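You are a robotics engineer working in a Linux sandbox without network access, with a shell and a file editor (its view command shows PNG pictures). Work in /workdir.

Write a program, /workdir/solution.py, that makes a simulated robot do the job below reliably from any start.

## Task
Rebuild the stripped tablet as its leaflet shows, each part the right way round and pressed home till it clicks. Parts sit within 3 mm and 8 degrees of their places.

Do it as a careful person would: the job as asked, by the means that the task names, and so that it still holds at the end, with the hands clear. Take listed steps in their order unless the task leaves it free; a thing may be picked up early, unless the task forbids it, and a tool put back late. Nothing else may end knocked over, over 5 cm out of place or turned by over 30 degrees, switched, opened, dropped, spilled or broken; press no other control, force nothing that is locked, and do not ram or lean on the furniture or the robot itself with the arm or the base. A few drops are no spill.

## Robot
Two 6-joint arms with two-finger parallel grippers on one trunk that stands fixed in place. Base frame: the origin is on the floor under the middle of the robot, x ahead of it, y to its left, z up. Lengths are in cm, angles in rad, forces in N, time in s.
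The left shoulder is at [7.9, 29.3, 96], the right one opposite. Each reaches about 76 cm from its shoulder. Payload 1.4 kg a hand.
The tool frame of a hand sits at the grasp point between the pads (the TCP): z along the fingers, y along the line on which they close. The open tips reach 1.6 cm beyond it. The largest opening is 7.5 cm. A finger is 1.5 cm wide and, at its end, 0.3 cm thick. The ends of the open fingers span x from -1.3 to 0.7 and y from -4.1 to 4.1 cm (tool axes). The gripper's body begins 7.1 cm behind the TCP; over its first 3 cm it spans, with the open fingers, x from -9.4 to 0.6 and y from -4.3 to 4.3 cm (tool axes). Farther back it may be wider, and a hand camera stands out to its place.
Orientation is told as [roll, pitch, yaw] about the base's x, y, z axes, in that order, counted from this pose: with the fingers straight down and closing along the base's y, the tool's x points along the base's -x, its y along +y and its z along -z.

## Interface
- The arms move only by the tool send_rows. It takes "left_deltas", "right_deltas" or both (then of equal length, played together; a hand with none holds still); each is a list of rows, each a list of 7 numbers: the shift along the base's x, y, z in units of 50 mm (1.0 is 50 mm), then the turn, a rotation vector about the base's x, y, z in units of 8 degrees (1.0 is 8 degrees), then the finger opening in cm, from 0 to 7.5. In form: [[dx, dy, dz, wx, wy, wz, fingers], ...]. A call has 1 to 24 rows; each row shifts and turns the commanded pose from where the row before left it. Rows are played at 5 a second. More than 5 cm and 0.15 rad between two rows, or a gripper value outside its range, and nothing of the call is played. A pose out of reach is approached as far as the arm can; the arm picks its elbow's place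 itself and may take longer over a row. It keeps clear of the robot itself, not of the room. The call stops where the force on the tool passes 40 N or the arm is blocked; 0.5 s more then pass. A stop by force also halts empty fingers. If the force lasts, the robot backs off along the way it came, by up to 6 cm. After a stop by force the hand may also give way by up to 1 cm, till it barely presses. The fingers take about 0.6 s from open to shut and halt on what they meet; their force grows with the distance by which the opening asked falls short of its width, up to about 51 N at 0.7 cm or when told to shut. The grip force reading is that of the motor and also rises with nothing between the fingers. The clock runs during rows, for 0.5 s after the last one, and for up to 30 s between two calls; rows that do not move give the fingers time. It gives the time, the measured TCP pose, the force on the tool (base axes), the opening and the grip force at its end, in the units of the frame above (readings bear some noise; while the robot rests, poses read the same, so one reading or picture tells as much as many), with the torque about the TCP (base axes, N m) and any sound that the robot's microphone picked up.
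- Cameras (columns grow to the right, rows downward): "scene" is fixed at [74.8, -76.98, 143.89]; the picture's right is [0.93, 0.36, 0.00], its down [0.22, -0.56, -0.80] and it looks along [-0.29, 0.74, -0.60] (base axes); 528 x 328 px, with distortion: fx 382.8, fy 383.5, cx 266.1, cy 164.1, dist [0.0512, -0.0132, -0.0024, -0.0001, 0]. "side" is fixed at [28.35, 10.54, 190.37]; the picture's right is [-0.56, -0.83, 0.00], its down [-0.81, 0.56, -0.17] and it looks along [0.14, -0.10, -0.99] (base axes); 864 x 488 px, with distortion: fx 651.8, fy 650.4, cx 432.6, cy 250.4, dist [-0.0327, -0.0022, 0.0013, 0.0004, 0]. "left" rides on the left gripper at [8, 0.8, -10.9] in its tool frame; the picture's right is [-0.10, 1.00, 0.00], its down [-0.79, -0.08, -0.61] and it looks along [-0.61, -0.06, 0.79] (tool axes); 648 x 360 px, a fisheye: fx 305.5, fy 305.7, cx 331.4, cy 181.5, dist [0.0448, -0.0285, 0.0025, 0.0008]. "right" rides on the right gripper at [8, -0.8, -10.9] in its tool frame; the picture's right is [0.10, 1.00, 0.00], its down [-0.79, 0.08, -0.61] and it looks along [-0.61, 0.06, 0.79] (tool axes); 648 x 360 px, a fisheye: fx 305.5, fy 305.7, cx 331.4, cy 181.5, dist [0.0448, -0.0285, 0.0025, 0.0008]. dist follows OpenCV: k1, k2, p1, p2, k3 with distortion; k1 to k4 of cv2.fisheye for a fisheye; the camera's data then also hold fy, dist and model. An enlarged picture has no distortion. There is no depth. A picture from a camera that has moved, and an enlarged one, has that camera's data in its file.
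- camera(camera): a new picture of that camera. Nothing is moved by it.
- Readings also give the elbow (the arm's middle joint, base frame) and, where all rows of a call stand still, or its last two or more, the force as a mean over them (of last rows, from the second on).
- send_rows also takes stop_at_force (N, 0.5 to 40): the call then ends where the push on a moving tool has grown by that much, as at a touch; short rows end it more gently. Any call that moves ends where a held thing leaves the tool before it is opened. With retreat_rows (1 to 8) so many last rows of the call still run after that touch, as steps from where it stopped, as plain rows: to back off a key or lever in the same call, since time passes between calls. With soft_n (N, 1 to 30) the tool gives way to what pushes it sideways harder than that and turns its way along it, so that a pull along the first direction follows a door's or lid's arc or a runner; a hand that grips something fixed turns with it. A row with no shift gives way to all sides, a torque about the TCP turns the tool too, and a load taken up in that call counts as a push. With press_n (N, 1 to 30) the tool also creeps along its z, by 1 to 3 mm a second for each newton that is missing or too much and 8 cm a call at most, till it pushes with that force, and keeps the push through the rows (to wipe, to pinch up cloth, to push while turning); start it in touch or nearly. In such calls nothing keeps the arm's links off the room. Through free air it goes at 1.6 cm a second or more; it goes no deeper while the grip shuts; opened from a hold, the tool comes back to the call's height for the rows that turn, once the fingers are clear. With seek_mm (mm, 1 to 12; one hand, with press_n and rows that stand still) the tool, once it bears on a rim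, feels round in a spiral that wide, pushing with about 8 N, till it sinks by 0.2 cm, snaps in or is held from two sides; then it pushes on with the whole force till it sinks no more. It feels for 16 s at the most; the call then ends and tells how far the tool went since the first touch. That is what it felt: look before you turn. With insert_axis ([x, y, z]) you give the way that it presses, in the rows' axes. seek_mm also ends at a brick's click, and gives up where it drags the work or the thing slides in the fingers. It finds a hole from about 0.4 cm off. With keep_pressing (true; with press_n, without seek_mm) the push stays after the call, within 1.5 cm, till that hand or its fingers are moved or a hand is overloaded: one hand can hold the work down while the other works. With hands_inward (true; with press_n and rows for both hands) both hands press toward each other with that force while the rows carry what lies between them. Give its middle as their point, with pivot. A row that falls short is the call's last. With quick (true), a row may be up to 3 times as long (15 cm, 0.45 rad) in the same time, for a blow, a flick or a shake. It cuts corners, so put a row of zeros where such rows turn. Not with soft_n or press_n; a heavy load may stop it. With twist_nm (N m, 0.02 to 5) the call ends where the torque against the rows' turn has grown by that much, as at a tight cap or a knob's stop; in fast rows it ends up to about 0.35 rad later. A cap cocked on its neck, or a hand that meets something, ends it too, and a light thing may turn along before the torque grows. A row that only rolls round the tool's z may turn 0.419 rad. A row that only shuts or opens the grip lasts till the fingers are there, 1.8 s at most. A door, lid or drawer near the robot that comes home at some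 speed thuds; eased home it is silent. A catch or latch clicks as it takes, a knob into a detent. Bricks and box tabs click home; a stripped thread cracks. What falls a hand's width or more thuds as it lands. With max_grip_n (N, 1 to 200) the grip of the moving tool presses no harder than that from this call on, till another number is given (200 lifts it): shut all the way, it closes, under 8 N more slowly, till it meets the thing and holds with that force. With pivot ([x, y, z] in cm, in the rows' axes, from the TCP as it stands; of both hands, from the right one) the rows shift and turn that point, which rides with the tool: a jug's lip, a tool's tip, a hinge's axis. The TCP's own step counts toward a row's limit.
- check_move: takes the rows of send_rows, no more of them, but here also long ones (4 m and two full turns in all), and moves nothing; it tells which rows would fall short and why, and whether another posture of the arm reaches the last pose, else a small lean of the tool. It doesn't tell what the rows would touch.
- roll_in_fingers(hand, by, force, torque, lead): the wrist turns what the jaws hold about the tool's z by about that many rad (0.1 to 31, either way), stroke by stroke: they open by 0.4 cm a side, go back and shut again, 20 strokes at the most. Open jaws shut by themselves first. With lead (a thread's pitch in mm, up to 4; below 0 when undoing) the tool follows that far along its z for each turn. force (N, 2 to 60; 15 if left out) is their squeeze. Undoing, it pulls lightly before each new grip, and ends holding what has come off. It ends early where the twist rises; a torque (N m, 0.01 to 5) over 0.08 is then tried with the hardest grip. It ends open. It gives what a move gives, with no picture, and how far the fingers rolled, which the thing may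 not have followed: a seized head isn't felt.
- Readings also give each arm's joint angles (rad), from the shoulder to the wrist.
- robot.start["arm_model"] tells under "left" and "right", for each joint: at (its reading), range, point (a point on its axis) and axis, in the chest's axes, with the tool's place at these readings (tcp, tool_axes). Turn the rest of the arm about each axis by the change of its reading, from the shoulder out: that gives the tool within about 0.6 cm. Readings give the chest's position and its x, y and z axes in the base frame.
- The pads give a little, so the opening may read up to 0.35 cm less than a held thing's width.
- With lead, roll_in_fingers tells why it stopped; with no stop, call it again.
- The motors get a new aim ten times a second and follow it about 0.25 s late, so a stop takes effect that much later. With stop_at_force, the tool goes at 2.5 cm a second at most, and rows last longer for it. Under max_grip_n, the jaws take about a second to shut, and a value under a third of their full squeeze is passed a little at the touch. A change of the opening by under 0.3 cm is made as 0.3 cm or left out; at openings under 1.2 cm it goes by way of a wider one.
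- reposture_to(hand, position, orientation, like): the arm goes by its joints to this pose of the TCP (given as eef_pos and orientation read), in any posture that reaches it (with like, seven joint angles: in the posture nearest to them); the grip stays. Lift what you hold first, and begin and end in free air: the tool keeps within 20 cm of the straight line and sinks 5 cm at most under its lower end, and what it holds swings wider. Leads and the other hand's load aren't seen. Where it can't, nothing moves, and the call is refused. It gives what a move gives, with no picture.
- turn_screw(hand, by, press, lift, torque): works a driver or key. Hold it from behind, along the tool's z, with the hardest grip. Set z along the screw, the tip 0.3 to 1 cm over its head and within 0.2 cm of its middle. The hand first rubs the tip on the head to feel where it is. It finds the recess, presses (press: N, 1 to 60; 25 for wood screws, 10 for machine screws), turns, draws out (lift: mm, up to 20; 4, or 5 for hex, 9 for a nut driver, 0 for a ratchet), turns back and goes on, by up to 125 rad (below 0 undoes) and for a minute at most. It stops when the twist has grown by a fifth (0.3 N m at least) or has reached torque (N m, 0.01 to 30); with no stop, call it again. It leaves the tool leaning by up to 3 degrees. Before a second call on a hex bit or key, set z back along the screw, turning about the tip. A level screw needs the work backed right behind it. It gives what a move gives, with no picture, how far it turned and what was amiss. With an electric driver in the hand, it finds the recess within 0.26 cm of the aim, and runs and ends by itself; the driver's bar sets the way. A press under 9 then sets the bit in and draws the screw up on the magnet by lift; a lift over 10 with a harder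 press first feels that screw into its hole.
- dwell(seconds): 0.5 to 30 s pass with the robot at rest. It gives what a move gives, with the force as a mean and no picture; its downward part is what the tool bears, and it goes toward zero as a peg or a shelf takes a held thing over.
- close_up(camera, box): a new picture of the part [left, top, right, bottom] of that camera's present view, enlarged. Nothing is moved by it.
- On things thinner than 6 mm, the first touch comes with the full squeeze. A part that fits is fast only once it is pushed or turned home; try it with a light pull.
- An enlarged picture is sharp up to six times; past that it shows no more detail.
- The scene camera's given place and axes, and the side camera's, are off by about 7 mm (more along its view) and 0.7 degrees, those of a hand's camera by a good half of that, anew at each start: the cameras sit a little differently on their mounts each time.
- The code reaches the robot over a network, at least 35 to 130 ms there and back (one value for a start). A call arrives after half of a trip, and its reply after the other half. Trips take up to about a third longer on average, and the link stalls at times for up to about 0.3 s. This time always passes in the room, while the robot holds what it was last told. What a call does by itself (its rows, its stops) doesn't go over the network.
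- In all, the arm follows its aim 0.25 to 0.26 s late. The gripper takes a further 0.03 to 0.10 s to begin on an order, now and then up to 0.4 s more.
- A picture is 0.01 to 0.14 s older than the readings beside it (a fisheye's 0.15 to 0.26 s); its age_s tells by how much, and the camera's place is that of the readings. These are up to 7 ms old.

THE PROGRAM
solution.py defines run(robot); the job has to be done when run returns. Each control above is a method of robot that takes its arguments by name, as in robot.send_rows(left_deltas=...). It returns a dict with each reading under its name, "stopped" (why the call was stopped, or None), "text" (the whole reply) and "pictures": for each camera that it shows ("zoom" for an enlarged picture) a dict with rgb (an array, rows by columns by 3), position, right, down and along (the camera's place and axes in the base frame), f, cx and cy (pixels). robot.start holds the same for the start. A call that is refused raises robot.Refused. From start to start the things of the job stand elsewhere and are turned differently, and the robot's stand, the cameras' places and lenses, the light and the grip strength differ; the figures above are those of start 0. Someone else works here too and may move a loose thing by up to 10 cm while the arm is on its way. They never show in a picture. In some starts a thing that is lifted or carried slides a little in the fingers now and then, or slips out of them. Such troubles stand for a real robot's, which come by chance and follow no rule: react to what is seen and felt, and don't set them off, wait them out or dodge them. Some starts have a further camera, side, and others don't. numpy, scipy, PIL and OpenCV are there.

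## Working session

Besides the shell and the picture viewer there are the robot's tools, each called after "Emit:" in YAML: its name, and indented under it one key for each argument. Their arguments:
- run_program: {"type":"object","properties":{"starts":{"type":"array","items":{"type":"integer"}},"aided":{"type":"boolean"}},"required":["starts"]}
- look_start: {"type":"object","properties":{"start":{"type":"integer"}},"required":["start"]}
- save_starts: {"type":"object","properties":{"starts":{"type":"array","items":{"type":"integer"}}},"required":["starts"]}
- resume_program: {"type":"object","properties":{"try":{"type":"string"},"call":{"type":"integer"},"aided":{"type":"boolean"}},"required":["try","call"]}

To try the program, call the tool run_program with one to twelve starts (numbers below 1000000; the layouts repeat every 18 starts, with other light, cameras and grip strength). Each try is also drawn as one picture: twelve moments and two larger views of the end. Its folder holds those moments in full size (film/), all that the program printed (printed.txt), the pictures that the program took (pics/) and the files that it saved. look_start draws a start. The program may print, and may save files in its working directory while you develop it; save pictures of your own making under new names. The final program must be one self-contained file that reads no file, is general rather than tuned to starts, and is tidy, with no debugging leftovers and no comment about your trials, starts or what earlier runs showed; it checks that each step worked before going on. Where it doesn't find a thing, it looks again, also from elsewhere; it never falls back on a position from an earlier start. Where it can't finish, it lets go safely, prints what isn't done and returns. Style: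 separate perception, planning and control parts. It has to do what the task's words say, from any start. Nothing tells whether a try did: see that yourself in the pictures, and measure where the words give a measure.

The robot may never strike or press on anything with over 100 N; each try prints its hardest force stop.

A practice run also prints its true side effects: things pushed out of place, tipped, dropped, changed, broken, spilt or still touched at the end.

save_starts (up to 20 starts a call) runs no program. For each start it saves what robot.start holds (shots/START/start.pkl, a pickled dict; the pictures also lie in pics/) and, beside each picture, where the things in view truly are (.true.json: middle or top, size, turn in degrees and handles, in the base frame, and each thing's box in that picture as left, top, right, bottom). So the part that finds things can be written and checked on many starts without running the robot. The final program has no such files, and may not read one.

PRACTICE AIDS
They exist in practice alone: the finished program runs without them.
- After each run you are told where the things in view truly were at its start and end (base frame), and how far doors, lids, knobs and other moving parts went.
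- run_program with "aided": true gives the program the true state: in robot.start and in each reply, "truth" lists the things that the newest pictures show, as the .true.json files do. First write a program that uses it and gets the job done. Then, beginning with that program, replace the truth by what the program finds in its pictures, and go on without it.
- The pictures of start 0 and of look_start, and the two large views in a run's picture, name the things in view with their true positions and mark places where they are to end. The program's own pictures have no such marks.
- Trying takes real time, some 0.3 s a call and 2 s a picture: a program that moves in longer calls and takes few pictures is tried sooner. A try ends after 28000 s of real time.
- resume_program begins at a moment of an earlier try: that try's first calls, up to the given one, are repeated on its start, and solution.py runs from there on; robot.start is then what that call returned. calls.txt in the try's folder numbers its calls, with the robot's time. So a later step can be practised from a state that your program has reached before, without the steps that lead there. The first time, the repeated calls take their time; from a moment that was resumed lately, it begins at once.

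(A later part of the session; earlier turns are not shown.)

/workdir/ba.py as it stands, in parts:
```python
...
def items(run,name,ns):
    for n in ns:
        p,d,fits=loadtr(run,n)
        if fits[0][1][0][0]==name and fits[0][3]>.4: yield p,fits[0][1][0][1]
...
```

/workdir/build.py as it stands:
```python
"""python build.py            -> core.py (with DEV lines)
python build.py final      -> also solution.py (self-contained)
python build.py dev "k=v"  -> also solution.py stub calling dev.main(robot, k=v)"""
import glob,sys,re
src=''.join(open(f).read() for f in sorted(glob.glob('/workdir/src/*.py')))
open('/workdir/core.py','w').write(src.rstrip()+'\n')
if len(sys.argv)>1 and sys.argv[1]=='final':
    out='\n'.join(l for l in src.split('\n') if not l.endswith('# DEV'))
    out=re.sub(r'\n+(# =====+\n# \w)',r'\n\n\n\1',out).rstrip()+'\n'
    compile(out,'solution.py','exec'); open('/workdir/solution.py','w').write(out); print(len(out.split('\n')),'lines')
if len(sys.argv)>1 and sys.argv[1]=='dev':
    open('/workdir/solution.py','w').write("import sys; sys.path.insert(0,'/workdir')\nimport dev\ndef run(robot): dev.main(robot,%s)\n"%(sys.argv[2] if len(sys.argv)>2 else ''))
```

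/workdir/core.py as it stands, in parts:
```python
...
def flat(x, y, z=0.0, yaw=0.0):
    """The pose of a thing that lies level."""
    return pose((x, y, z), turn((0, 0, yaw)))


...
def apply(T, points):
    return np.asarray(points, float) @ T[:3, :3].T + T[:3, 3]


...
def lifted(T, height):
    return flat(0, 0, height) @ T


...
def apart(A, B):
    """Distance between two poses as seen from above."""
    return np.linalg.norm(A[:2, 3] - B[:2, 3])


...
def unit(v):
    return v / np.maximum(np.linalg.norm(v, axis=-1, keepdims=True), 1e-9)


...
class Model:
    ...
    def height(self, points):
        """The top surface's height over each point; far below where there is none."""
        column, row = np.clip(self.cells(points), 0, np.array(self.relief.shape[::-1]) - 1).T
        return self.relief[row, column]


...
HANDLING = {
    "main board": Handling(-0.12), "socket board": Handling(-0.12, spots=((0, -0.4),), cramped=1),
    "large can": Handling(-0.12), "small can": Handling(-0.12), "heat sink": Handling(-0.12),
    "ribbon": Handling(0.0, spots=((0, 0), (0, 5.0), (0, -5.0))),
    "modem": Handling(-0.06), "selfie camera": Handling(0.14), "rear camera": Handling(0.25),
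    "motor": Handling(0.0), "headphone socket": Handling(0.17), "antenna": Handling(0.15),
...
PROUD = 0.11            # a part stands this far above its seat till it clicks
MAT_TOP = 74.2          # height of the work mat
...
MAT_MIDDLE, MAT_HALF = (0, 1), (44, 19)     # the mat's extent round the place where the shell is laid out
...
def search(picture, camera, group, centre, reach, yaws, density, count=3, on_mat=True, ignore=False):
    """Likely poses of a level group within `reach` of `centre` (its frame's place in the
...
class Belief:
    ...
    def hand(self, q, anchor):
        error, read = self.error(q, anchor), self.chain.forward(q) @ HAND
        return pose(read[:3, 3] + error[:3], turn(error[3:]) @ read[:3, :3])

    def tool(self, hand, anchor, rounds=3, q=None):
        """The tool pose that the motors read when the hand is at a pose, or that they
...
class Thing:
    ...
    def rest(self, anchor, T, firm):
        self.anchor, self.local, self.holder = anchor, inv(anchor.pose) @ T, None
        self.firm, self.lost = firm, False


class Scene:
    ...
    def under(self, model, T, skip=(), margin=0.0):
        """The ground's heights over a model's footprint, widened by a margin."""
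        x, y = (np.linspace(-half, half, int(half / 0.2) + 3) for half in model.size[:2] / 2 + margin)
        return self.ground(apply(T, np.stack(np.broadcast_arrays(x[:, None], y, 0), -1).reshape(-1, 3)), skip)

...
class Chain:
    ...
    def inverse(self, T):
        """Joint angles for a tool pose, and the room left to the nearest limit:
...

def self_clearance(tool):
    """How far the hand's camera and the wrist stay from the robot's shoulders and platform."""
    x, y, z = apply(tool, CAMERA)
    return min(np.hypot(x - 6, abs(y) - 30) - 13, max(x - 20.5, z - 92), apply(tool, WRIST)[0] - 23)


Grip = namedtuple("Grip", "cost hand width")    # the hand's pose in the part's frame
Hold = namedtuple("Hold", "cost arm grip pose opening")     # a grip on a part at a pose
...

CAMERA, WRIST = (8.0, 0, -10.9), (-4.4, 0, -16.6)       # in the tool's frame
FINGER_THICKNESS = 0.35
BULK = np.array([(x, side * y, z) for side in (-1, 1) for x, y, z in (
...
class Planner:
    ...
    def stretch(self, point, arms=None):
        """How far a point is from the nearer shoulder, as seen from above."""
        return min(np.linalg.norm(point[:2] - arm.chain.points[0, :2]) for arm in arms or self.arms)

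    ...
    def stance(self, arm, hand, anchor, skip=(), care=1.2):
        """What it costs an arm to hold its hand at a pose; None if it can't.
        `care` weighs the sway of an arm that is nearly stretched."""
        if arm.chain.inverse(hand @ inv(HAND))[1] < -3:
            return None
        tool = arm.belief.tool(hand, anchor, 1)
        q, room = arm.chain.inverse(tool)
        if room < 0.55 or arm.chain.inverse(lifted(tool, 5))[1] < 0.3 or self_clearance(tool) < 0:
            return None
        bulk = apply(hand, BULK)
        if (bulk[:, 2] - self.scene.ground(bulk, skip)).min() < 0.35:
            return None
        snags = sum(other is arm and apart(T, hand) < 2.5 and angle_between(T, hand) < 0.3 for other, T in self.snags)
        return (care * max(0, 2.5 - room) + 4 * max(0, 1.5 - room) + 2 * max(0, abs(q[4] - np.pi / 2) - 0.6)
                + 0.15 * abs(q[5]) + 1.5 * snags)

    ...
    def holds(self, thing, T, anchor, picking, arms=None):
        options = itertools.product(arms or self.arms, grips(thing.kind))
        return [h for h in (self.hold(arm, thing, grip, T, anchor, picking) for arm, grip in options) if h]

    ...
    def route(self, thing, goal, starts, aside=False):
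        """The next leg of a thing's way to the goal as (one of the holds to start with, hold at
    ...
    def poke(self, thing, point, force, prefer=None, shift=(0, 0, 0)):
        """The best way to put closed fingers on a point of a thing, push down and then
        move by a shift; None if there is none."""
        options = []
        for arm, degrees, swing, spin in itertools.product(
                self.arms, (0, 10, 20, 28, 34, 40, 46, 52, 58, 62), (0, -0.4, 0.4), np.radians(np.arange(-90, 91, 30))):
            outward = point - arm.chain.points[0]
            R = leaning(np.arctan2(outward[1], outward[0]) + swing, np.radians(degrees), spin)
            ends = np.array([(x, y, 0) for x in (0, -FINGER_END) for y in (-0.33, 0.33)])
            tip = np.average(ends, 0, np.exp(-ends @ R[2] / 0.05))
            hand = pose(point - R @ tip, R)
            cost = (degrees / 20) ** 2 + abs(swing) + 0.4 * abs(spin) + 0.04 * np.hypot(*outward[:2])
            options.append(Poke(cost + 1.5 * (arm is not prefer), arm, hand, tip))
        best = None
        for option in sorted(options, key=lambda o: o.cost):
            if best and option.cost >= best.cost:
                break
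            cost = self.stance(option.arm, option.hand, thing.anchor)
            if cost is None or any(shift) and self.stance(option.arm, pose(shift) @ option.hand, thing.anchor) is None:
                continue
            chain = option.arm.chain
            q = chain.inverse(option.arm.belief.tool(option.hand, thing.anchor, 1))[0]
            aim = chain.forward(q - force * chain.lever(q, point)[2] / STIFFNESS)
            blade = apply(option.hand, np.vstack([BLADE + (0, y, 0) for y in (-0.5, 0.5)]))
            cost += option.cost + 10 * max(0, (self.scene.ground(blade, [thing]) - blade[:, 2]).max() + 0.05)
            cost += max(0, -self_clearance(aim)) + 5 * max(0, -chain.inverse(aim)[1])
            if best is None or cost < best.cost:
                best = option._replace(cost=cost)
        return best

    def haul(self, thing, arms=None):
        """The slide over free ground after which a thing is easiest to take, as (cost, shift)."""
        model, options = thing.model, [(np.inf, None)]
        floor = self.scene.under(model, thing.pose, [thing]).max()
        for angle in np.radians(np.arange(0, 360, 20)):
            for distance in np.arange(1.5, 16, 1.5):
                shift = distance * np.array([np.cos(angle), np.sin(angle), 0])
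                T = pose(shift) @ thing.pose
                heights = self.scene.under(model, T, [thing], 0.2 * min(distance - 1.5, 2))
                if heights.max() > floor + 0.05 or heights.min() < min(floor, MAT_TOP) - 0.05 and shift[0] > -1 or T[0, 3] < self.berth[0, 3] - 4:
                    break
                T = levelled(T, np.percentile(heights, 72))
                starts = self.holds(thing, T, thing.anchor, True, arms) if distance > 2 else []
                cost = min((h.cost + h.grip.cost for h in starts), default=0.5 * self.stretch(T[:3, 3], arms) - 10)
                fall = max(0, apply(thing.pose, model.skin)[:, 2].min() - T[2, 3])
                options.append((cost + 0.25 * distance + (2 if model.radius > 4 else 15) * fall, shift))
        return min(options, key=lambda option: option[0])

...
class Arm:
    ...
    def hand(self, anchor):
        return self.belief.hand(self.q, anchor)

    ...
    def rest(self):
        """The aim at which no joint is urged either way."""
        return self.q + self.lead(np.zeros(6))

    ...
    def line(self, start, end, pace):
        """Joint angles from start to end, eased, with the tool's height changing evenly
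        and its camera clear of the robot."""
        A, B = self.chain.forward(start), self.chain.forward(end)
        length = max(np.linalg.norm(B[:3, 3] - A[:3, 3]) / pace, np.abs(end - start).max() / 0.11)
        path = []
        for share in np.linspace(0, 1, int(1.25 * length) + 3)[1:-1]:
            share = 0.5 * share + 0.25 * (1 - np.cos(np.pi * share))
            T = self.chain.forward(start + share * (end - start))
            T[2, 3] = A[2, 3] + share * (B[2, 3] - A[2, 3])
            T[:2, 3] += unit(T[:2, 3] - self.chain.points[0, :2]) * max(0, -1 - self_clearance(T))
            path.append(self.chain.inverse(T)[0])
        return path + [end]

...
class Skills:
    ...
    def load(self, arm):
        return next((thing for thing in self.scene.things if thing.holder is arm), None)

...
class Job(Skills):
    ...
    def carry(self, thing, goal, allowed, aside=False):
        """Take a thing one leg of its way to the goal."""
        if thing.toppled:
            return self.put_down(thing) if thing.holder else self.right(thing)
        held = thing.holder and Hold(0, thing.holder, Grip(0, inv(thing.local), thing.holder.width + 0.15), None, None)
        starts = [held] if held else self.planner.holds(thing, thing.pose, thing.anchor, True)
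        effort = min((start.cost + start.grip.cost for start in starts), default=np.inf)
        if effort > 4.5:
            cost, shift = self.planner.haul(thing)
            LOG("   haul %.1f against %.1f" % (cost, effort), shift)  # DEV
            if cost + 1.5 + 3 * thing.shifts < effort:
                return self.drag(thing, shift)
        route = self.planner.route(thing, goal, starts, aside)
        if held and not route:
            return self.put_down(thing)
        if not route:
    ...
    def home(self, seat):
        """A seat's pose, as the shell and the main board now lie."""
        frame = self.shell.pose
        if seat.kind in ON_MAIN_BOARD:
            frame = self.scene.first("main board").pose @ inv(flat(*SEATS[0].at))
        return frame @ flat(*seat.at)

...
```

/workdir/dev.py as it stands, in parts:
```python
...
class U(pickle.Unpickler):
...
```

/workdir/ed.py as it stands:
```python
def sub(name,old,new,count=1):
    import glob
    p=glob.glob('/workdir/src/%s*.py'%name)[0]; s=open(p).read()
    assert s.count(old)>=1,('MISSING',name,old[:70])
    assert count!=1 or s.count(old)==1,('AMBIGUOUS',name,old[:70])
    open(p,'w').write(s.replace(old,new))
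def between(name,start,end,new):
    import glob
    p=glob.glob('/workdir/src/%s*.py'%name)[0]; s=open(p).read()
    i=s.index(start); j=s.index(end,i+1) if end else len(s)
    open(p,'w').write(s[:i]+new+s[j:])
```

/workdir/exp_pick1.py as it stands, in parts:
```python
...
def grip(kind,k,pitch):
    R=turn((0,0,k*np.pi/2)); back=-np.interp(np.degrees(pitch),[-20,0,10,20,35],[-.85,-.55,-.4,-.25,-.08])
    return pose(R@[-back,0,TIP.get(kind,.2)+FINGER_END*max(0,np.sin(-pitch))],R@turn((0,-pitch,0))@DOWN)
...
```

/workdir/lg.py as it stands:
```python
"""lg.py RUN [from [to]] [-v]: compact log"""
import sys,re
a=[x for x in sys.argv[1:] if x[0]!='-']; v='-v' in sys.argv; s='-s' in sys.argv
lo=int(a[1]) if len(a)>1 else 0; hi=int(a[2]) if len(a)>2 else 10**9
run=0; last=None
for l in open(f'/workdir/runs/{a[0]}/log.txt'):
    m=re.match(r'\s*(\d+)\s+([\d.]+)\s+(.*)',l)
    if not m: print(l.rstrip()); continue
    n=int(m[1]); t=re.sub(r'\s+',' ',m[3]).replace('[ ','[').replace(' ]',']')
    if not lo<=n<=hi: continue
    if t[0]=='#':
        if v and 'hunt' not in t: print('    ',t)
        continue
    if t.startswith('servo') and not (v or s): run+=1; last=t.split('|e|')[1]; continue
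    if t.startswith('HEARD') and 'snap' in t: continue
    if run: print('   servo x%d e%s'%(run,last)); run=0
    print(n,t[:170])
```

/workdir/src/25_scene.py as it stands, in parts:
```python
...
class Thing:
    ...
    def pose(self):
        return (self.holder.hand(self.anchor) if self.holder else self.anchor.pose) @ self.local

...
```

```bash
cd /workdir && cat > t64.py <<'E'
from core import *
import pickle,re,collections
out,ch=pickle.load(open('runs/039_start109/near.pkl','rb'))
Ts=[];ok=[]
for s,A,t in out:
    m=re.search(r"\(row (\d+): ([^;]*); short by ([\d.]+) cm",t)
    if m and 'body' in m.group(2) and int(m.group(1))>1:
        r=int(m.group(1)); T=A.copy(); T[0,3]=36-(r-1)+0.5; Ts.append(T)
def mk(P,xf,zt,rs):
    def cl(T):
        x,y,z=apply(T,P).T
        return min((np.hypot(x-6.7,np.abs(y)-29.3)-rs).min(),np.maximum(x-xf,z-zt).min())
    return cl
for name,P in dict(a=[(8,0,-12.6),(8,0,-10.3)]+[(x,s*y,z) for s in(-1,1) for x,y,z in((-9.9,4.3,-7),(0,4.3,-5),(-3,4.1,0))],
   b=[(8,0,-12)]+[(x,s*y,z) for s in(-1,1) for x,y,z in((-9.4,4.3,-7.1),(0.6,4.3,-7.1),(-1.3,4.1,1.6))],
   c=[(8,0,-12)]+[(x,s*y,z) for s in(-1,1) for x,y,z in((-9.4,4.3,-7.1),(0.6,4.3,-7.1),(-2,4.1,0))],
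   ).items():
  for xf,zt,rs in((17.5,87,7),(18,87.5,7.5),(19,89,9),(19.5,89.5,10)):
    cl=mk(np.array(P),xf,zt,rs); e=np.array([cl(T) for T in Ts]); low=np.array([T[2,3]<80 and abs(T[1,3])<40 for T in Ts])
    print(name,xf,np.percentile(e,[0,1,5,25,50,75,95,99,100]).round(1),np.percentile(e[low],[0,1,5,25,50,75,95,99,100]).round(1))
e=np.array([self_clearance(T) for T in Ts]); print(np.percentile(e[low],[0,1,5,25,50,75,95,99,100]).round(1))
E
python t64.py; python lg.py 038_start109 1040 1200 -s | head -70; grep -n '"battery"' src/10*
```

```text
a 17.5 [-8.1 -5.7 -2.5 -0.3  0.3  0.7  1.4  1.9  2.7] [-3.2 -1.5 -0.8 -0.1  0.4  0.7  1.2  1.6  2.3]
a 18 [-8.6 -6.2 -3.  -0.8 -0.2  0.2  0.9  1.4  2.2] [-3.7 -2.  -1.3 -0.6 -0.1  0.2  0.7  1.1  1.8]
a 19 [-10.1  -7.2  -4.3  -1.9  -1.3  -0.8  -0.3   0.4   1.2] [-5.1 -3.3 -2.5 -1.6 -1.2 -0.8 -0.4  0.1  0.5]
a 19.5 [-10.6  -7.7  -5.   -2.5  -1.9  -1.4  -0.8  -0.1   0.7] [-5.6 -4.2 -3.1 -2.1 -1.7 -1.3 -0.9 -0.4 -0. ]
b 17.5 [-8.5 -6.1 -2.3 -0.6  0.1  0.6  1.2  1.7  2.1] [-3.6 -1.9 -1.2 -0.2  0.2  0.6  1.1  1.6  1.8]
b 18 [-9.  -6.6 -2.8 -1.1 -0.4  0.1  0.7  1.2  1.6] [-4.1 -2.4 -1.7 -0.7 -0.3  0.1  0.6  1.1  1.3]
b 19 [-10.   -7.7  -4.   -2.1  -1.5  -1.   -0.4   0.    0.4] [-5.5 -3.4 -2.8 -1.8 -1.3 -0.9 -0.4 -0.   0.3]
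b 19.5 [-10.5  -8.2  -4.7  -2.7  -2.   -1.5  -0.9  -0.5  -0.1] [-6.  -4.3 -3.3 -2.3 -1.8 -1.4 -0.9 -0.5 -0.2]
c 17.5 [-7.6 -5.3 -2.3 -0.3  0.3  0.7  1.3  1.8  2.1] [-3.6 -1.5 -1.  -0.1  0.3  0.7  1.2  1.5  1.8]
c 18 [-8.1 -5.8 -2.8 -0.8 -0.2  0.2  0.8  1.3  1.6] [-4.1 -2.  -1.5 -0.6 -0.2  0.2  0.7  1.   1.3]
c 19 [-9.6 -6.9 -3.9 -1.9 -1.3 -0.9 -0.3  0.1  0.4] [-5.5 -3.2 -2.6 -1.6 -1.2 -0.8 -0.4  0.   0.3]
c 19.5 [-10.1  -7.4  -4.7  -2.5  -1.9  -1.4  -0.9  -0.4  -0.1] [-6.  -4.2 -3.1 -2.1 -1.7 -1.3 -0.9 -0.5 -0.2]
[-8.  -6.8 -5.2 -2.8 -1.5 -0.2  2.2  3.7  6.2]
1040 pushed 12 lag 3.1 tip [-0.128 0.107 0.484]
1041 pushed 18 lag 4.3 tip [-0.103 0.154 0.368]
1045 DONE battery [0.009 0.023 0. 0. 0. 0.] 
1045 CHECKPOINT 1045 == fit battery pics 335 real 2986s cpu 178s
1045 route left cost 0.1 + 0.8 pitch 10 at [-0. -0.4 0.24] w 5.6 open 6.1 7.5 final tilt 0.00
1048 SETBACK the battery has moved
1048 haul inf against inf None
1048 SETBACK the battery is out of reach
1054 oddity 0.093 [32.78 -11.949 75.05]
1057 found battery 0.82 [22.513 -2.058 74.128] yaw 179 tilt 1
1057 haul inf against inf None
1057 SETBACK the battery is out of reach
1060 oddity 0.134 [32.883 -13.649 75.05]
1063 oddity 0.129 [32.879 -11.899 75.05]
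1063 found battery 0.90 [22.505 -1.962 74.076] yaw 178 tilt 0
1063 haul inf against inf None
1063 SETBACK the battery is out of reach
1066 oddity 0.096 [32.78 -12.299 75.05]
1069 oddity 0.104 [28.287 -15.159 75.05]
1069 found battery 0.74 [22.526 -2.026 74.104] yaw 178 tilt 3
1069 route right cost 0.1 + 0.1 pitch 10 at [0. 0.4 0.24] w 5.6 open 6.6 7.5 [8. -12.5 -0.35 -0. -0. -1.571] tilt 0.00
1073 SETBACK right hand out of reach, approached as far as the arm can: row 9 (row 9: the arm would meet the robot's body; short by 0.3 cm and 0.07 rad)
1073 route right cost 1.1 + 0.1 pitch 10 at [0. 0.675 0.405] w 5.6 open 6.6 7.5 [8. -12.5 -0.35 -0. -0. -1.571] tilt 0.00
1076 SETBACK the battery can't be taken as planned
1076 haul inf against 6.2 None
1076 route right cost 6.2 + 0.3 pitch 30 at [-0. -2.3 0.715] w 5.6 open 6.6 7.5 [12. 12.5 -0.35 0. 0. 1.571] tilt 0.00
1079 SETBACK the battery can't be taken as planned
1079 haul inf against 6.7 None
1079 route right cost 6.7 + 0.3 pitch 30 at [-0. -0.7 0.715] w 5.6 open 6.6 7.5 [12. 12.5 -0.35 0. 0. 1.571] tilt 0.00
1083 SETBACK right hand out of reach, approached as far as the arm can: row 1 (row 1: the arm would meet the robot's body; short by 0.5 cm and 0.052 rad)
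1083 haul inf against 8.2 None
1083 route right cost 8.2 + 0.3 pitch 30 at [-0. -0.7 0.715] w 5.6 open 6.6 7.5 [12. 12.5 -0.35 0. 0. 1.571] tilt 0.00
1087 SETBACK right hand out of reach, approached as far as the arm can: row 1 (row 1: the arm would meet the robot's body; short by 0.4 cm and 0.017 rad)
1087 haul inf against 9.7 None
1087 route right cost 9.7 + 0.3 pitch 30 at [-0. -0.7 0.715] w 5.6 open 6.6 7.5 [12. 12.5 -0.35 0. 0. 1.571] tilt 0.00
1091 SETBACK right hand out of reach, approached as far as the arm can: row 2 (row 2: the arm would meet the robot's body; short by 1.6 cm and 0.07 rad)
1091 haul inf against 11.2 None
1091 route right cost 11.2 + 0.3 pitch 30 at [-0. -0.7 0.715] w 5.6 open 6.6 7.5 [12. 12.5 -0.35 0. 0. 1.571] tilt 0.00
1095 SETBACK right hand out of reach, approached as far as the arm can: row 2 (row 2: the arm would meet the robot's body; short by 0.6 cm and 0.017 rad)
1095 haul inf against 12.7 None
1095 route right cost 12.7 + 0.3 pitch 30 at [-0. -0.7 0.715] w 5.6 open 6.6 7.5 [12. 12.5 -0.35 0. 0. 1.571] tilt 0.00
1099 SETBACK right hand out of reach, approached as far as the arm can: row 2 (row 2: the arm would meet the robot's body; short by 0.9 cm and 0.035 rad)
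1099 haul inf against 14.2 None
1099 route right cost 14.2 + 0.3 pitch 30 at [-0. -0.7 0.715] w 5.6 open 6.6 7.5 [12. 12.5 -0.35 0. 0. 1.571] tilt 0.00
1103 SETBACK right hand out of reach, approached as far as the arm can: row 1 (row 1: the arm would meet the robot's body; short by 0.5 cm and 0.017 rad)
1103 haul inf against 15.7 None
1103 route right cost 15.7 + 0.3 pitch 30 at [-0. -0.7 0.715] w 5.6 open 6.6 7.5 [12. 12.5 -0.35 0. 0. 1.571] tilt 0.00
1107 SETBACK right hand out of reach, approached as far as the arm can: row 1 (row 1: the arm would meet the robot's body; short by 0.7 cm and 0.017 rad)
1107 haul inf against 17.2 None
1107 route right cost 17.2 + 0.3 pitch 30 at [-0. -0.7 0.715] w 5.6 open 6.6 7.5 [12. 12.5 -0.35 0. 0. 1.571] tilt 0.00
1111 SETBACK right hand out of reach, approached as far as the arm can: row 2 (row 2: the arm would meet the robot's body; short by 1.2 cm and 0.052 rad)
1111 haul inf against 18.7 None
1111 route right cost 18.7 + 0.3 pitch 30 at [-0. -0.7 0.715] w 5.6 open 6.6 7.5 [12. 12.5 -0.35 0. 0. 1.571] tilt 0.00
1115 SETBACK right hand out of reach, approached as far as the arm can: row 1 (row 1: the arm would meet the robot's body; short by 0.6 cm and 0.017 rad)
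1115 haul inf against 20.2 None
1115 route right cost 20.2 + 0.3 pitch 30 at [-0. -0.7 0.715] w 5.6 open 6.6 7.5 [12. 12.5 -0.35 0. 0. 1.571] tilt 0.00
1119 SETBACK right hand out of reach, approached as far as the arm can: row 2 (row 2: the arm would meet the robot's body; short by 1.2 cm and 0.052 rad)
1119 haul inf against 21.7 None
1119 route right cost 21.7 + 0.3 pitch 30 at [-0. -0.7 0.715] w 5.6 open 6.6 7.5 [12. 12.5 -0.35 0. 0. 1.571] tilt 0.00
1123 SETBACK right hand out of reach, approached as far as the arm can: row 2 (row 2: the arm would meet the robot's body; short by 1.3 cm and 0.052 rad)
1123 haul inf against 23.2 None
1123 route right cost 23.2 + 0.3 pitch 30 at [-0. -0.7 0.715] w 5.6 open 6.6 7.5 [12. 12.5 -0.35 0. 0. 1.571] tilt 0.00
1127 SETBACK right hand out of reach, approached as far as the arm can: row 1 (row 1: the arm would meet the robot's body; short by 0.5 cm and 0.017 rad)
1127 haul inf against 24.7 None
1127 route right cost 24.7 + 0.3 pitch 30 at [-0. -0.7 0.715] w 5.6 open 6.6 7.5 [12. 12.5 -0.35 0. 0. 1.571] tilt 0.00
1131 SETBACK right hand out of reach, approached as far as the arm can: row 2 (row 2: the arm would meet the robot's body; short by 0.8 cm and 0.035 rad)
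1131 haul inf against 26.2 None
1131 route right cost 26.2 + 0.3 pitch 30 at [-0. -0.7 0.715] w 5.6 open 6.6 7.5 [12. 12.5 -0.35 0. 0. 1.571] tilt 0.00
1135 SETBACK right hand out of reach, approached as far as the arm can: row 1 (row 1: the arm would meet the robot's body; short by 0.5 cm and 0.017 rad)
1135 haul inf against 27.7 None
200:    "antenna": antenna(), "speaker": speaker(), "battery": battery(), "cover": cover(),
215:    "speaker": Handling(0.25), "battery": Handling(0.24),
233:    Seat("battery", (-4.0, -1.2, 0), YELLOW), Seat("battery", (4.0, -1.2, 0), YELLOW),
281:    ["battery", "battery", "ribbon"]])
```

```bash
cd /workdir && cp -r src src_038 && cat > e38.py <<'E'
from ed import *
between('35','def self_clearance(tool):','Grip = namedtuple','''def self_clearance(tool):
    """How far the hand's outline stays from the robot's shoulders and platform, less a margin."""
    x, y, z = apply(tool, OUTLINE).T
    return min(np.hypot(x - 6.7, np.abs(y) - 29.3).min() - 11, np.maximum(x - 20, z - 90).min())


''')
sub('35','''CAMERA, WRIST = (8.0, 0, -10.9), (-4.4, 0, -16.6)       # in the tool's frame
''','''OUTLINE = [(x, side * y, z) for side in (-1, 1) for x, y, z in (       # camera, body and fingers, in the tool's frame
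    (8, 0, -12), (-9.4, 4.3, -7.1), (0.6, 4.3, -7.1), (-2, 4.1, 0))]
''')
sub('35','''self.arms, (0, 10, 20, 28, 34, 40, 46, 52, 58, 62), (0, -0.4, 0.4), np.radians(np.arange(-90, 91, 30))):''',
 '''self.arms, (-40, -28, -15, 0, 10, 20, 28, 34, 40, 46, 52, 58, 62), (0, -0.4, 0.4),
                np.radians(np.arange(-90, 91, 30))):''')
sub('35','''cost = (degrees / 20) ** 2 + abs(swing) + 0.4 * abs(spin) + 0.04 * np.hypot(*outward[:2])''',
 '''cost = (degrees / 20) ** 2 + 2 * (degrees < 0) + abs(swing) + 0.4 * abs(spin) + 0.04 * np.hypot(*outward[:2])''')
sub('35','''                if heights.max() > floor + 0.05 or heights.min() < min(floor, MAT_TOP) - 0.05 and shift[0] > -1 or T[0, 3] < self.berth[0, 3] - 4:
                    break
''','''                inward = shift[0] < -1 and T[0, 3] > self.berth[0, 3] - 4
                outward = shift[0] > 1 and thing.pose[0, 3] < self.berth[0, 3] - 4
                brink = heights.min() < min(floor, MAT_TOP) - 0.05
                if heights.max() > floor + 0.05 or not (inward or outward) and (brink or T[0, 3] < self.berth[0, 3] - 4):
                    break
''')
sub('35','''default=0.5 * self.stretch(T[:3, 3], arms) - 10)''','''default=np.inf)
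                cost = cost if starts else 12 + 0.5 * abs(self.stretch(T[:3, 3], arms) - 44)''')
sub('40','''            T[:2, 3] += unit(T[:2, 3] - self.chain.points[0, :2]) * max(0, -1 - self_clearance(T))
''','''            T[[0, 2], 3] += max(0, -0.5 - self_clearance(T))
''')
sub('40','and its camera clear of the robot','and the hand clear of the robot')
E
python e38.py && grep -n "CAMERA\|WRIST" src/*.py; cat src/25_scene.py | sed -n 1,175p; cat t58.py | head -30
```

```text
def spread(model):
    """The search's pixels per cm and step of yaw that suit a model's size."""
    density = np.clip(12 / np.sqrt(model.radius), 2.0, 12.0)
    return density, 2.2 / (model.radius * density)


def misfit(model, A, B):
    """How far a model's corners lie from each other at two poses, along B's x or y at the most."""
    return np.abs(apply(inv(B) @ A, model.corners) - model.corners)[:, :2].max()


def alike(kind, T, reference):
    """Of the poses in which a part looks as at T, the one that is turned least from a reference."""
    period = SYMMETRY.get(kind, 2 * np.pi)
    return T @ flat(0, 0, 0, period * np.round(yaw_of(inv(T) @ reference) / period))


def distinct(found, spacing):
    """The poses of some (score, pose) pairs, the best first, but for those next to a better one."""
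    poses = []
    for _, T in sorted(found, key=lambda item: -item[0]):
        poses += [T] if all(apart(T, U) > spacing for U in poses) else []
    return poses


def telling(picture, kind):
    """What a part is fitted to. The heat sink's fins would match one another, so only its outline counts."""
    return picture.stencil(COPPER) if kind == "heat sink" else picture


def attitudes(kind):
    """The ways, other than level and upright, in which a part may come to lie, as turns about its middle."""
    model, turns = MODELS[kind], [(0, np.pi, 0)]
    for angle in np.arange(0, SYMMETRY.get(kind, 2 * np.pi) - 0.001, np.pi / 2):
        axis = np.array([np.cos(angle), np.sin(angle), 0])
        narrow = np.abs(axis[1::-1]) @ model.size[:2] < 3.7
        turns += [axis * np.radians(degrees) for degrees in ((45, 90, 140) if narrow else (12,))]
    return [pose(rot=turn(spin)) @ pose(-model.middle) for spin in turns]


class Thing:
    """A model at a pose in an anchor's frame; while a hand holds it, in that hand's frame."""

    def __init__(self, kind, anchor, local=np.eye(4), firm=True):
        self.kind, self.model = kind, MODELS[kind]
        self.anchor, self.local, self.holder = anchor, local, None
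        self.grasped = None     # its pose in the hand when it was taken, or after it last slid
        self.width = None       # the fingers' opening when it was taken
        self.firm = firm        # it lies level at a known height
        self.fixed = False      # it has clicked home
        self.lost = False       # it has to be looked for, starting where it was
        self.doubts = 0         # how many pictures running have shown it the other way round
        self.shifts = 0         # how often it has been moved to make it easier to take
        self.haunts = []        # the poses at which it has been missed since it was last held

    @property
    def pose(self):
        return (self.holder.hand(self.anchor) if self.holder else self.anchor.pose) @ self.local

    @property
    def riding(self):
        """Whether it lies firmly on the shell or the tray that carries its anchor."""
        return self.firm and not self.holder and self.local[2, 3] > -0.1

    @property
    def toppled(self):
        return tilt_of(self.pose) > 0.6

    @property
    def top(self):
        return apply(self.pose, self.model.skin)[:, 2].max()

    def rest(self, anchor, T, firm):
        self.anchor, self.local, self.holder = anchor, inv(anchor.pose) @ T, None
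        self.firm, self.lost = firm, False


class Scene:
    """Everything found so far, kept up to date from the hands' pictures."""

    def __init__(self):
        self.things, self.bases = [], {}
        self.mat = None         # the shell's pose as it was found

    def add(self, *arguments):
        self.things.append(Thing(*arguments))
        return self.things[-1]

    def add_base(self, name, T):
        """The shell, or a tray with the parts that belong on its pedestals."""
        self.bases[name] = self.add(name, Anchor(T))
        if name == "shell":
            self.mat = T
        for kind, x, y in TRAYS.get(name, []):
            if kind != "battery":
                self.add(kind, self.bases[name].anchor, flat(x, y, PEDESTAL))

    def move_anchor(self, anchor, T, doubt):
        """The shell or a tray has been moved with what rides on it; what lies beside it stays."""
        T = levelled(T, anchor.pose[2, 3])
        for thing in self.things:
            if thing.anchor is anchor and not thing.riding and not thing.holder:
                thing.local = inv(T) @ thing.pose
        anchor.pose = T
        anchor.jolt(doubt)

    def first(self, kind):
        return next(thing for thing in self.things if thing.kind == kind)

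    def nearest_anchor(self, T):
        def distance(base):
            return np.linalg.norm(np.maximum(np.abs((inv(base.pose) @ T)[:2, 3]) - base.model.size[:2] / 2, 0))
        return min(self.bases.values(), key=distance).anchor

    def lying(self, skip=()):
        return [t for t in self.things if not t.holder and not t.lost and t not in skip]

    def off_mat(self, points, margin=0):
        return (np.abs(apply(inv(self.mat), points)[:, :2] - MAT_MIDDLE) - margin > MAT_HALF).any(1)

    def ground(self, points, skip=(), overhead=True):
        """The height of whatever is topmost at each point, with or without what juts out overhead."""
        heights = MAT_TOP - MAT_THICKNESS * self.off_mat(points)
        for thing in self.lying(skip):
            T = thing.pose
            if np.linalg.norm(points[:, :2] - T[:2, 3], axis=1).min() < thing.model.radius + 0.5:
                local = apply(inv(T), points)
                tops = points[:, 2] + thing.model.height(local) - local[:, 2]
                heights = np.maximum(heights, tops * (overhead | (local[:, 2] > -0.25) | (thing.model.level < 0)))
        return heights

    def under(self, model, T, skip=(), margin=0.0):
        """The ground's heights over a model's footprint, widened by a margin."""
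        x, y = (np.linspace(-half, half, int(half / 0.2) + 3) for half in model.size[:2] / 2 + margin)
        return self.ground(apply(T, np.stack(np.broadcast_arrays(x[:, None], y, 0), -1).reshape(-1, 3)), skip)

    def ceiling(self, points, margin):
        """The top of the tallest thing that comes within a margin of each point, as seen from above."""
        heights = np.full(len(points), MAT_TOP)
        for thing in self.lying():
            frame = inv(levelled(thing.pose))
            outline, local = apply(frame @ thing.pose, thing.model.skin)[:, :2], apply(frame, points)[:, :2]
            near = ((local > outline.min(0) - margin) & (local < outline.max(0) + margin)).all(1)
            heights[near] = np.maximum(heights[near], thing.top)
        return heights

    def clearance(self, thing, T):
        """How high over the ground a thing would be at a pose. What only touches its flanks doesn't count."""
        points = apply(T, thing.model.skin)
        inward = (apply(T, thing.model.middle) - points) * (1, 1, 0)
        drawn = points + inward * np.minimum(1, 0.2 / (np.linalg.norm(inward, axis=1, keepdims=True) + 1e-9))
        return (points[:, 2] - self.ground(drawn, [thing], False)).min()

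    def unrest(self, thing, T):
        """How far a thing's middle would sink if it tipped a little from a pose."""
        middle = pose(apply(T, thing.model.middle))
        tips = [middle @ pose(rot=turn(angle * np.array([np.cos(way), np.sin(way), 0]))) @ inv(middle) @ T
                for angle in (0.25, 0.6) for way in yaw_of(T) + np.arange(4) * np.pi / 2]
        return max(0, max(self.clearance(thing, U) for U in tips) - self.clearance(thing, T))

    def settle(self, thing, T, camera, span):
        """A pose moved along a camera's line of sight, by up to `span` in height, till the thing touches the ground."""
        rises = np.arange(-span, span, 0.1)
        gaps = np.array([self.clearance(thing, at_height(T, camera, T[2, 3] + rise)) for rise in rises])
        best = np.argmin(np.maximum(np.abs(gaps), 0.05) + 0.03 * np.abs(rises))
        return at_height(T, camera, T[2, 3] + rises[best] - np.clip(gaps[best], -0.1, 0.1))

    def balanced(self, thing, T):
        """Whether the ground bears a level thing on all sides of its middle."""
        reach = 0.12 * thing.model.size[:2]
        under = self.ground(apply(T, np.c_[rounded(0, 0, *2 * reach), np.zeros(4)]), [thing])
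        return under.min() > T[2, 3] - 0.04

import dev,core,time,sys
from dev import *
from show import loadtr
from vt import mont
class S: pass
SPY[0]=S(); cv2.setNumThreads(1)
run='runs/036_start95'
J,n,N0=U(open(f'{run}/ck/236.pkl','rb')).load()
th=J.scene.first('small can'); th.lost=True
P=np.array([48.3,5.1,75.7])
ims=[]
def tr(tag,arm,picture,group,context,result): 
    if tag.startswith('hunt'):
        T=cam@group[0][1]; m=apply(T,th.model.middle)
        if np.hypot(*(m-P)[:2])<2: print('     ',tag,'score %.2f n %d'%(result.score,result.count),m,'tilt %.0f'%np.degrees(tilt_of(T)),'like %.2f'%likeness(picture,th.model,group[0][1]),'clut %.2f'%clutter(picture,th.model,group[0][1]))
core.TRACE=tr
for k in map(int,sys.argv[2:]):
    p,d,fits=loadtr(run,k); sg=[f for f in fits if f[0]=='sight' and f[3]>.55]
    cam=J.scene.bases[sg[-1][1][0][0]].pose@inv(sg[-1][1][0][1])
    for reach in map(float,sys.argv[1].split(',')):
        t0=time.time(); f=J.scene.hunt(p,cam,th,P,reach)
        print(k,reach,'%.0fs'%(time.time()-t0),[('%.2f'%q,apply(T,th.model.middle).round(1),'%.0f'%np.degrees(tilt_of(T))) for q,T in f[:3]])
```

```bash
cd /workdir && cat > e38b.py <<'E'
from ed import *
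sub('35','''                cost = min((h.cost + h.grip.cost for h in starts), default=np.inf)
                cost = cost if starts else 12 + 0.5 * abs(self.stretch(T[:3, 3], arms) - 44)
''','''                remote = 12 + 0.5 * abs(self.stretch(T[:3, 3], arms) - 44)
                cost = min((h.cost + h.grip.cost for h in starts), default=remote)
''')
E
python e38b.py && python build.py && cat > t65.py <<'E'
import dev,core,time,sys
from dev import *
class S: pass
SPY[0]=S(); cv2.setNumThreads(1)
J,n,N0=U(open('runs/038_start109/ck/1045.pkl','rb')).load()
th=[t for t in J.scene.things if t.kind=='battery' and not t.fixed][0]
print(J.scene.mat[:3,3],J.planner.berth[:3,3],MAT_MIDDLE,MAT_HALF,th.model.size)
for x,y,yaw in((22.5,-2,178),(22.5,-2,90),(21,-2,90),(22,25,130),(24,29,0),(22,-29,90),(27,0,0)):
    th.rest(th.anchor,flat(x,y,74.1,np.radians(yaw)),False)
    t0=time.time()
    hs=J.planner.holds(th,th.pose,th.anchor,True)
    hs.sort(key=lambda h:h.cost+h.grip.cost)
    c,sh=J.planner.haul(th)
    print((x,y,yaw),len(hs),[('%.1f'%(h.cost+h.grip.cost),h.arm.side[0],(th.pose@h.grip.hand)[:3,2].round(2)) for h in hs[:2]],'haul %.1f'%c,sh,'%.1fs'%(time.time()-t0))
    if sh is not None:
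        grid=np.array(list(itertools.product((-1,0,1),repeat=2)))
        sp=grid*np.maximum(th.model.size[:2]/2-1.3,0); sp=np.c_[sp,th.model.height(sp)]
        ps=[J.planner.poke(th,apply(th.pose,s),6,shift=sh) for s in sp]; ps=[p for p in ps if p]
        if ps: p=min(ps,key=lambda p:p.cost); print('    poke',len(ps),'%.1f'%p.cost,p.arm.side,p.hand[:3,3],p.hand[:3,2],'%.1fs'%(time.time()-t0))
        else: print('    no poke')
E
python t65.py
```

```text
[38.667  8.375 74.55 ] [38.667  8.375 74.55 ] (0, 1) (44, 19) [5.6  8.4  0.64]
(22.5, -2, 178) 0 [] haul 0.8 [2.298 1.928 0.   ] 2.2s
    poke 9 2.7 right [23.622 -5.337 74.74 ] [ 0.  0. -1.] 3.9s
(22.5, -2, 90) 15 [('2.2', 'r', array([-0.17,  0.  , -0.98])), ('2.6', 'r', array([-0.34,  0.  , -0.94]))] haul 1.9 [ 2.819 -1.026  0.   ] 1.8s
    poke 9 2.8 right [25.12  -3.883 74.74 ] [ 0.  0. -1.] 4.0s
(21, -2, 90) 10 [('2.6', 'r', array([-0.34,  0.  , -0.94])), ('3.2', 'r', array([-0.34,  0.  , -0.94]))] haul 2.2 [ 4.229 -1.539  0.   ] 2.6s
    poke 6 2.8 right [23.634 -3.894 74.74 ] [ 0.  0. -1.] 5.7s
(22, 25, 130) 5 [('3.2', 'l', array([-0.26, -0.22, -0.94])), ('3.7', 'l', array([-0.26, -0.22, -0.94]))] haul 1.3 [4.229 1.539 0.   ] 2.6s
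    poke 8 2.8 left [25.044 26.168 74.74 ] [ 0.  0. -1.] 4.6s
(24, 29, 0) 0 [] haul 0.9 [ 2.298 -1.928  0.   ] 2.1s
    poke 9 2.8 left [25.284 29.423 74.74 ] [ 0.  0. -1.] 3.0s
(22, -29, 90) 7 [('3.1', 'r', array([-0.34,  0.  , -0.94])), ('3.6', 'r', array([-0.34,  0.  , -0.94]))] haul inf None 0.1s
(27, 0, 0) 83 [('0.9', 'l', array([-0.  , -0.17, -0.98])), ('0.9', 'r', array([ 0.  ,  0.17, -0.98]))] haul inf None 0.2s
```

```bash
cd /workdir && cat > e38c.py <<'E'
from ed import *
sub('35','''                inward = shift[0] < -1 and T[0, 3] > self.berth[0, 3] - 4
                outward = shift[0] > 1 and thing.pose[0, 3] < self.berth[0, 3] - 4
                brink = heights.min() < min(floor, MAT_TOP) - 0.05
                if heights.max() > floor + 0.05 or not (inward or outward) and (brink or T[0, 3] < self.berth[0, 3] - 4):
                    break
''','''                brink = heights.min() < min(floor, MAT_TOP) - 0.05 and shift[0] * homeward < 1
                if heights.max() > floor + 0.05 or brink or T[0, 3] < nearest:
                    break
''')
sub('35','''        floor = self.scene.under(model, thing.pose, [thing]).max()
        for angle''','''        floor = self.scene.under(model, thing.pose, [thing]).max()
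        homeward = np.sign(self.berth[0, 3] - thing.pose[0, 3])
        nearest = min(self.berth[0, 3] - 4, thing.pose[0, 3] - 0.6)
        for angle''')
E
python e38c.py && python build.py && python t65.py; cat t55.py
```

```text
[38.667  8.375 74.55 ] [38.667  8.375 74.55 ] (0, 1) (44, 19) [5.6  8.4  0.64]
(22.5, -2, 178) 0 [] haul 0.8 [2.298 1.928 0.   ] 2.0s
    poke 9 2.7 right [23.622 -5.337 74.74 ] [ 0.  0. -1.] 3.8s
(22.5, -2, 90) 15 [('2.2', 'r', array([-0.17,  0.  , -0.98])), ('2.6', 'r', array([-0.34,  0.  , -0.94]))] haul 1.9 [ 2.819 -1.026  0.   ] 1.7s
    poke 9 2.8 right [25.12  -3.883 74.74 ] [ 0.  0. -1.] 3.9s
(21, -2, 90) 10 [('2.6', 'r', array([-0.34,  0.  , -0.94])), ('3.2', 'r', array([-0.34,  0.  , -0.94]))] haul 2.2 [ 4.229 -1.539  0.   ] 2.6s
    poke 6 2.8 right [23.634 -3.894 74.74 ] [ 0.  0. -1.] 5.6s
(22, 25, 130) 5 [('3.2', 'l', array([-0.26, -0.22, -0.94])), ('3.7', 'l', array([-0.26, -0.22, -0.94]))] haul 1.3 [4.229 1.539 0.   ] 2.8s
    poke 8 2.8 left [25.044 26.168 74.74 ] [ 0.  0. -1.] 4.9s
(24, 29, 0) 0 [] haul 0.9 [ 0.521 -2.954  0.   ] 4.7s
    poke 9 2.8 left [25.284 29.423 74.74 ] [ 0.  0. -1.] 5.5s
(22, -29, 90) 7 [('3.1', 'r', array([-0.34,  0.  , -0.94])), ('3.6', 'r', array([-0.34,  0.  , -0.94]))] haul inf None 0.1s
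(27, 0, 0) 83 [('0.9', 'l', array([-0.  , -0.17, -0.98])), ('0.9', 'r', array([ 0.  ,  0.17, -0.98]))] haul 0.8 [-0.521 -2.954  0.   ] 1.1s
    poke 9 2.8 right [25.223 -3.286 74.74 ] [ 0.  0. -1.] 1.4s
"""planner fuzz: every part from random places to its seat, without the robot"""
import dev,core,time,sys,glob,re,multiprocessing as mp
from dev import *
class S: pass
SPY[0]=S(); core.LOG=lambda *a:None; cv2.setNumThreads(1)
def sim(J,th,goal):
    out=[]
    for _ in range(7):
        starts=J.planner.holds(th,th.pose,th.anchor,True)
        effort=min((s.cost+s.grip.cost for s in starts),default=np.inf)
        shift=None
        if effort>4.5:
            cost,sh=J.planner.haul(th)
            if cost+1.5+3*th.shifts<effort: shift=sh
        if shift is None:
            r=J.planner.route(th,goal,starts)
            if not r:
                nearer=min(J.arms,key=lambda a:J.planner.stretch(goal[:3,3],[a])); shift=J.planner.haul(th,[nearer])[1]
                if shift is None or th.shifts>=5: return out+['STUCK']
                out.append('NOROUTE')
        if shift is not None:
            T=pose(shift)@th.pose; T=levelled(T,np.percentile(J.scene.under(th.model,T,[th]),72)); th.rest(th.anchor,T,False); th.shifts+=1
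            out.append('drag%.0f'%np.linalg.norm(shift)); continue
        s,e,a,final=r; out.append('%s%.0f+%.0f'%(s.arm.side[0],s.cost,e.cost))
        if final: return out
        th.rest(a,e.pose,True)
    return out+['LOOP']
def one(c):
    run,seed=c; rng=np.random.default_rng(seed)
    cks=sorted(int(f.split('/')[-1][:-4]) for f in glob.glob(run+'/ck/*.pkl'))[1:]
    k=cks[rng.integers(len(cks))] if rng.random()<.7 else cks[-1-rng.integers(3)]
    J,n,N0=U(open(f'{run}/ck/{k}.pkl','rb')).load(); seat=J.left[0]
    th=min([t for t in J.scene.things if t.kind==seat.kind and not t.fixed],key=lambda t:apart(t.pose,J.home(seat)))
    goal=lifted(J.home(seat),PROUD)
    for _ in range(50):
        if th.kind in('battery','cover'): p=th.pose[:3,3]+np.r_[rng.uniform(-7,7,2),0]; yaw=yaw_of(th.pose)+rng.normal()*.3
        else: u=rng.random(); p=u*th.pose[:3,3]+(1-u)*goal[:3,3]+np.r_[rng.normal(size=2)*4,0]; yaw=rng.uniform(-3.14,3.14)
        T=flat(*p,yaw); h=J.scene.under(th.model,T,[th])
        T=levelled(T,h.max())
        if J.scene.balanced(th,T) and not J.scene.off_mat(T[None,:3,3])[0]: break
    else: return
    th.rest(J.scene.nearest_anchor(T),T,False); t=time.time()
    try: o=sim(J,th,goal)
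    except Exception as e: o=['EXC',repr(e)]
    return run[5:],k,seed,th.kind,T[:3,3].round(1).tolist(),round(float(np.degrees(yaw))),o,round(time.time()-t)
if __name__=='__main__':
    runs=[r for r in glob.glob('runs/034*')+glob.glob('runs/032*') if len(glob.glob(r+'/ck/*'))>15]
    C=[(r,100*i+s+int(sys.argv[1])) for s in range(int(sys.argv[2])) for i,r in enumerate(runs)]
    with mp.Pool(2) as p:
        for r in p.imap_unordered(one,C):
            if r: print(*r,flush=True)
```

```bash
cd /workdir && cat > e38d.py <<'E'
from ed import *
sub('35','''        if room < 0.55 or arm.chain.inverse(lifted(tool, 5))[1] < 0.3 or self_clearance(tool) < 0:
''','''        clearance = self_clearance(tool)
        if room < 0.55 or arm.chain.inverse(lifted(tool, 5))[1] < 0.3 or clearance < 0:
''')
sub('35','''+ 0.15 * abs(q[5]) + 1.5 * snags)''','''+ 0.15 * abs(q[5]) + 0.6 * max(0, 2 - clearance) + 1.5 * snags)''')
E
python e38d.py && python build.py && cat > t66.py <<'E'
import dev,core,time,sys,glob,multiprocessing as mp
from dev import *
class S: pass
SPY[0]=S(); core.LOG=lambda *a:None; cv2.setNumThreads(1)
new=core.self_clearance
def old(tool):
    x,y,z=apply(tool,(8,0,-10.9))
    c=min(np.hypot(x-6,abs(y)-30)-13,max(x-20.5,z-92),apply(tool,(-4.4,0,-16.6))[0]-23)
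    return c if c<0 else 5
def one(f):
    J,n,N0=U(open(f,'rb')).load(); seat=J.left[0]
    th=min([t for t in J.scene.things if t.kind==seat.kind and not t.fixed],key=lambda t:apart(t.pose,J.home(seat)))
    goal=lifted(J.home(seat),PROUD); o=[]
    for fn in(old,new):
        core.self_clearance=fn
        st=J.planner.holds(th,th.pose,th.anchor,True); r=J.planner.route(th,goal,st)
        T=J.home(seat); p=J.planner.poke(th,apply(T,(*HANDLING[th.kind].spots[0],.3)),30)
        o.append((r and (r[0].arm.side[0],round(r[0].cost+r[1].cost,1),r[3],round(new(r[0].arm.belief.tool(r[0].pose@r[0].grip.hand,th.anchor,1)),1),round(new(r[1].arm.belief.tool(r[1].pose@r[1].grip.hand,r[2],1)),1)),p and (p.arm.side[0],round(p.cost,1),p.hand[:3,2].round(2).tolist())))
    return f[5:],th.kind,o
if __name__=='__main__':
    F=[f for r in glob.glob('runs/038*') for f in sorted(glob.glob(r+'/ck/*.pkl'),key=lambda f:int(f.split('/')[-1][:-4]))[1:]]
    n=0
    with mp.Pool(2) as p:
        for f,k,(a,b) in p.imap(one,F):
            n+=1
            if (a[0] and a[0][:3])!=(b[0] and b[0][:3]) or (a[1] and a[1][::2])!=(b[1] and b[1][::2]): print(f,k,a,'->',b,flush=True)
    print(n)
E
timeout 570 python t66.py 2>&1 | sed 's/np.float64//g' | cut -c1-230
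```

```text
038_start109/ck/673.pkl headphone socket (('l', (2.8), True, (1.3), (13.3)), ('r', (3.2), [0.0, 0.0, -1.0])) -> (('l', (3.2), True, (1.3), (13.3)), ('r', (3.2), [0.0, 0.0, -1.0]))
038_start109/ck/846.pkl antenna (('l', (0.5), True, (1.0), (17.1)), ('r', (3.4), [0.0, 0.0, -1.0])) -> (('l', (1.1), True, (1.0), (17.1)), ('r', (3.4), [0.0, 0.0, -1.0]))
038_start109/ck/898.pkl speaker (('l', (0.1), True, (1.9), (3.2)), ('l', (2.7), [0.0, 0.0, -1.0])) -> (('l', (0.2), True, (1.9), (3.2)), ('l', (2.7), [0.0, 0.0, -1.0]))
038_start109/ck/1045.pkl battery (('l', (0.9), True, (0.9), (6.7)), ('l', (3.1), [0.0, 0.0, -1.0])) -> (('l', (1.5), True, (0.9), (6.7)), ('l', (3.1), [0.0, 0.0, -1.0]))
038_start118/ck/114.pkl socket board (('r', (0.7), True, (5.7), (1.8)), ('l', (2.8), [0.0, 0.0, -1.0])) -> (('r', (0.8), True, (7.8), (4.0)), ('l', (2.8), [0.0, 0.0, -1.0]))
038_start118/ck/162.pkl large can (('l', (0.6), True, (0.8), (20.3)), ('l', (3.2), [0.0, 0.0, -1.0])) -> (('l', (1.4), True, (0.8), (20.3)), ('l', (3.2), [0.0, 0.0, -1.0]))
038_start118/ck/555.pkl selfie camera (None, ('l', (3.1), [0.0, 0.0, -1.0])) -> (('l', (1.9), True, (0.7), (19.9)), ('l', (3.1), [0.0, 0.0, -1.0]))
038_start118/ck/608.pkl rear camera (('l', (0.5), True, (-0.8), (20.3)), ('l', (3.0), [0.0, 0.0, -1.0])) -> (('l', (1.9), True, (0.7), (19.4)), ('l', (3.0), [0.0, 0.0, -1.0]))
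038_start118/ck/703.pkl headphone socket (('l', (0.5), True, (-0.8), (14.7)), ('r', (3.1), [0.0, 0.0, -1.0])) -> (('l', (1.8), False, (0.7), (14.4)), ('r', (3.1), [0.0, 0.0, -1.0]))
038_start118/ck/808.pkl antenna (('l', (0.4), True, (-0.6), (18.4)), ('r', (3.3), [0.0, 0.0, -1.0])) -> (('l', (2.3), False, (0.7), (14.5)), ('r', (3.3), [0.0, 0.0, -1.0]))
038_start118/ck/865.pkl speaker (('l', (0.2), True, (1.5), (6.5)), ('l', (2.7), [0.0, 0.0, -1.0])) -> (('l', (0.4), True, (1.9), (6.9)), ('l', (2.7), [0.0, 0.0, -1.0]))
038_start118/ck/912.pkl speaker (('l', (0.3), True, (1.4), (6.4)), ('r', (3.0), [0.0, 0.0, -1.0])) -> (('l', (0.5), True, (1.8), (6.8)), ('r', (3.0), [0.0, 0.0, -1.0]))
038_start118/ck/1015.pkl battery (('r', (0.1), False, (24.6), (1.5)), ('l', (3.1), [0.0, 0.0, -1.0])) -> (('r', (0.4), False, (24.6), (1.5)), ('l', (3.1), [0.0, 0.0, -1.0]))
038_start117/ck/213.pkl large can (('r', (0.6), True, (0.7), (13.5)), ('l', (3.3), [0.0, 0.0, -1.0])) -> (('l', (0.6), True, (6.1), (20.3)), ('l', (3.3), [0.0, 0.0, -1.0]))
038_start117/ck/651.pkl headphone socket (('l', (0.2), False, (1.0), (12.3)), ('r', (3.0), [0.0, 0.0, -1.0])) -> (('l', (0.4), False, (2.8), (12.2)), ('r', (3.0), [0.0, 0.0, -1.0]))
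038_start117/ck/740.pkl antenna (('l', (1.1), True, (0.3), (14.1)), ('r', (3.3), [0.0, 0.0, -1.0])) -> (('l', (2.1), True, (0.3), (14.1)), ('r', (3.3), [0.0, 0.0, -1.0]))
038_start117/ck/812.pkl antenna (('l', (1.3), False, (1.2), (14.0)), ('r', (3.2), [0.0, 0.0, -1.0])) -> (('l', (1.8), False, (1.2), (14.0)), ('r', (3.2), [0.0, 0.0, -1.0]))
038_start115/ck/549.pkl selfie camera (('l', (0.1), True, (1.7), (22.8)), ('l', (3.3), [0.0, 0.0, -1.0])) -> (('l', (0.3), True, (1.7), (22.8)), ('l', (3.3), [0.0, 0.0, -1.0]))
038_start115/ck/598.pkl rear camera (('l', (0.2), True, (1.8), (22.3)), ('l', (3.2), [0.0, 0.0, -1.0])) -> (('l', (0.3), True, (1.8), (22.3)), ('l', (3.2), [0.0, 0.0, -1.0]))
213
```

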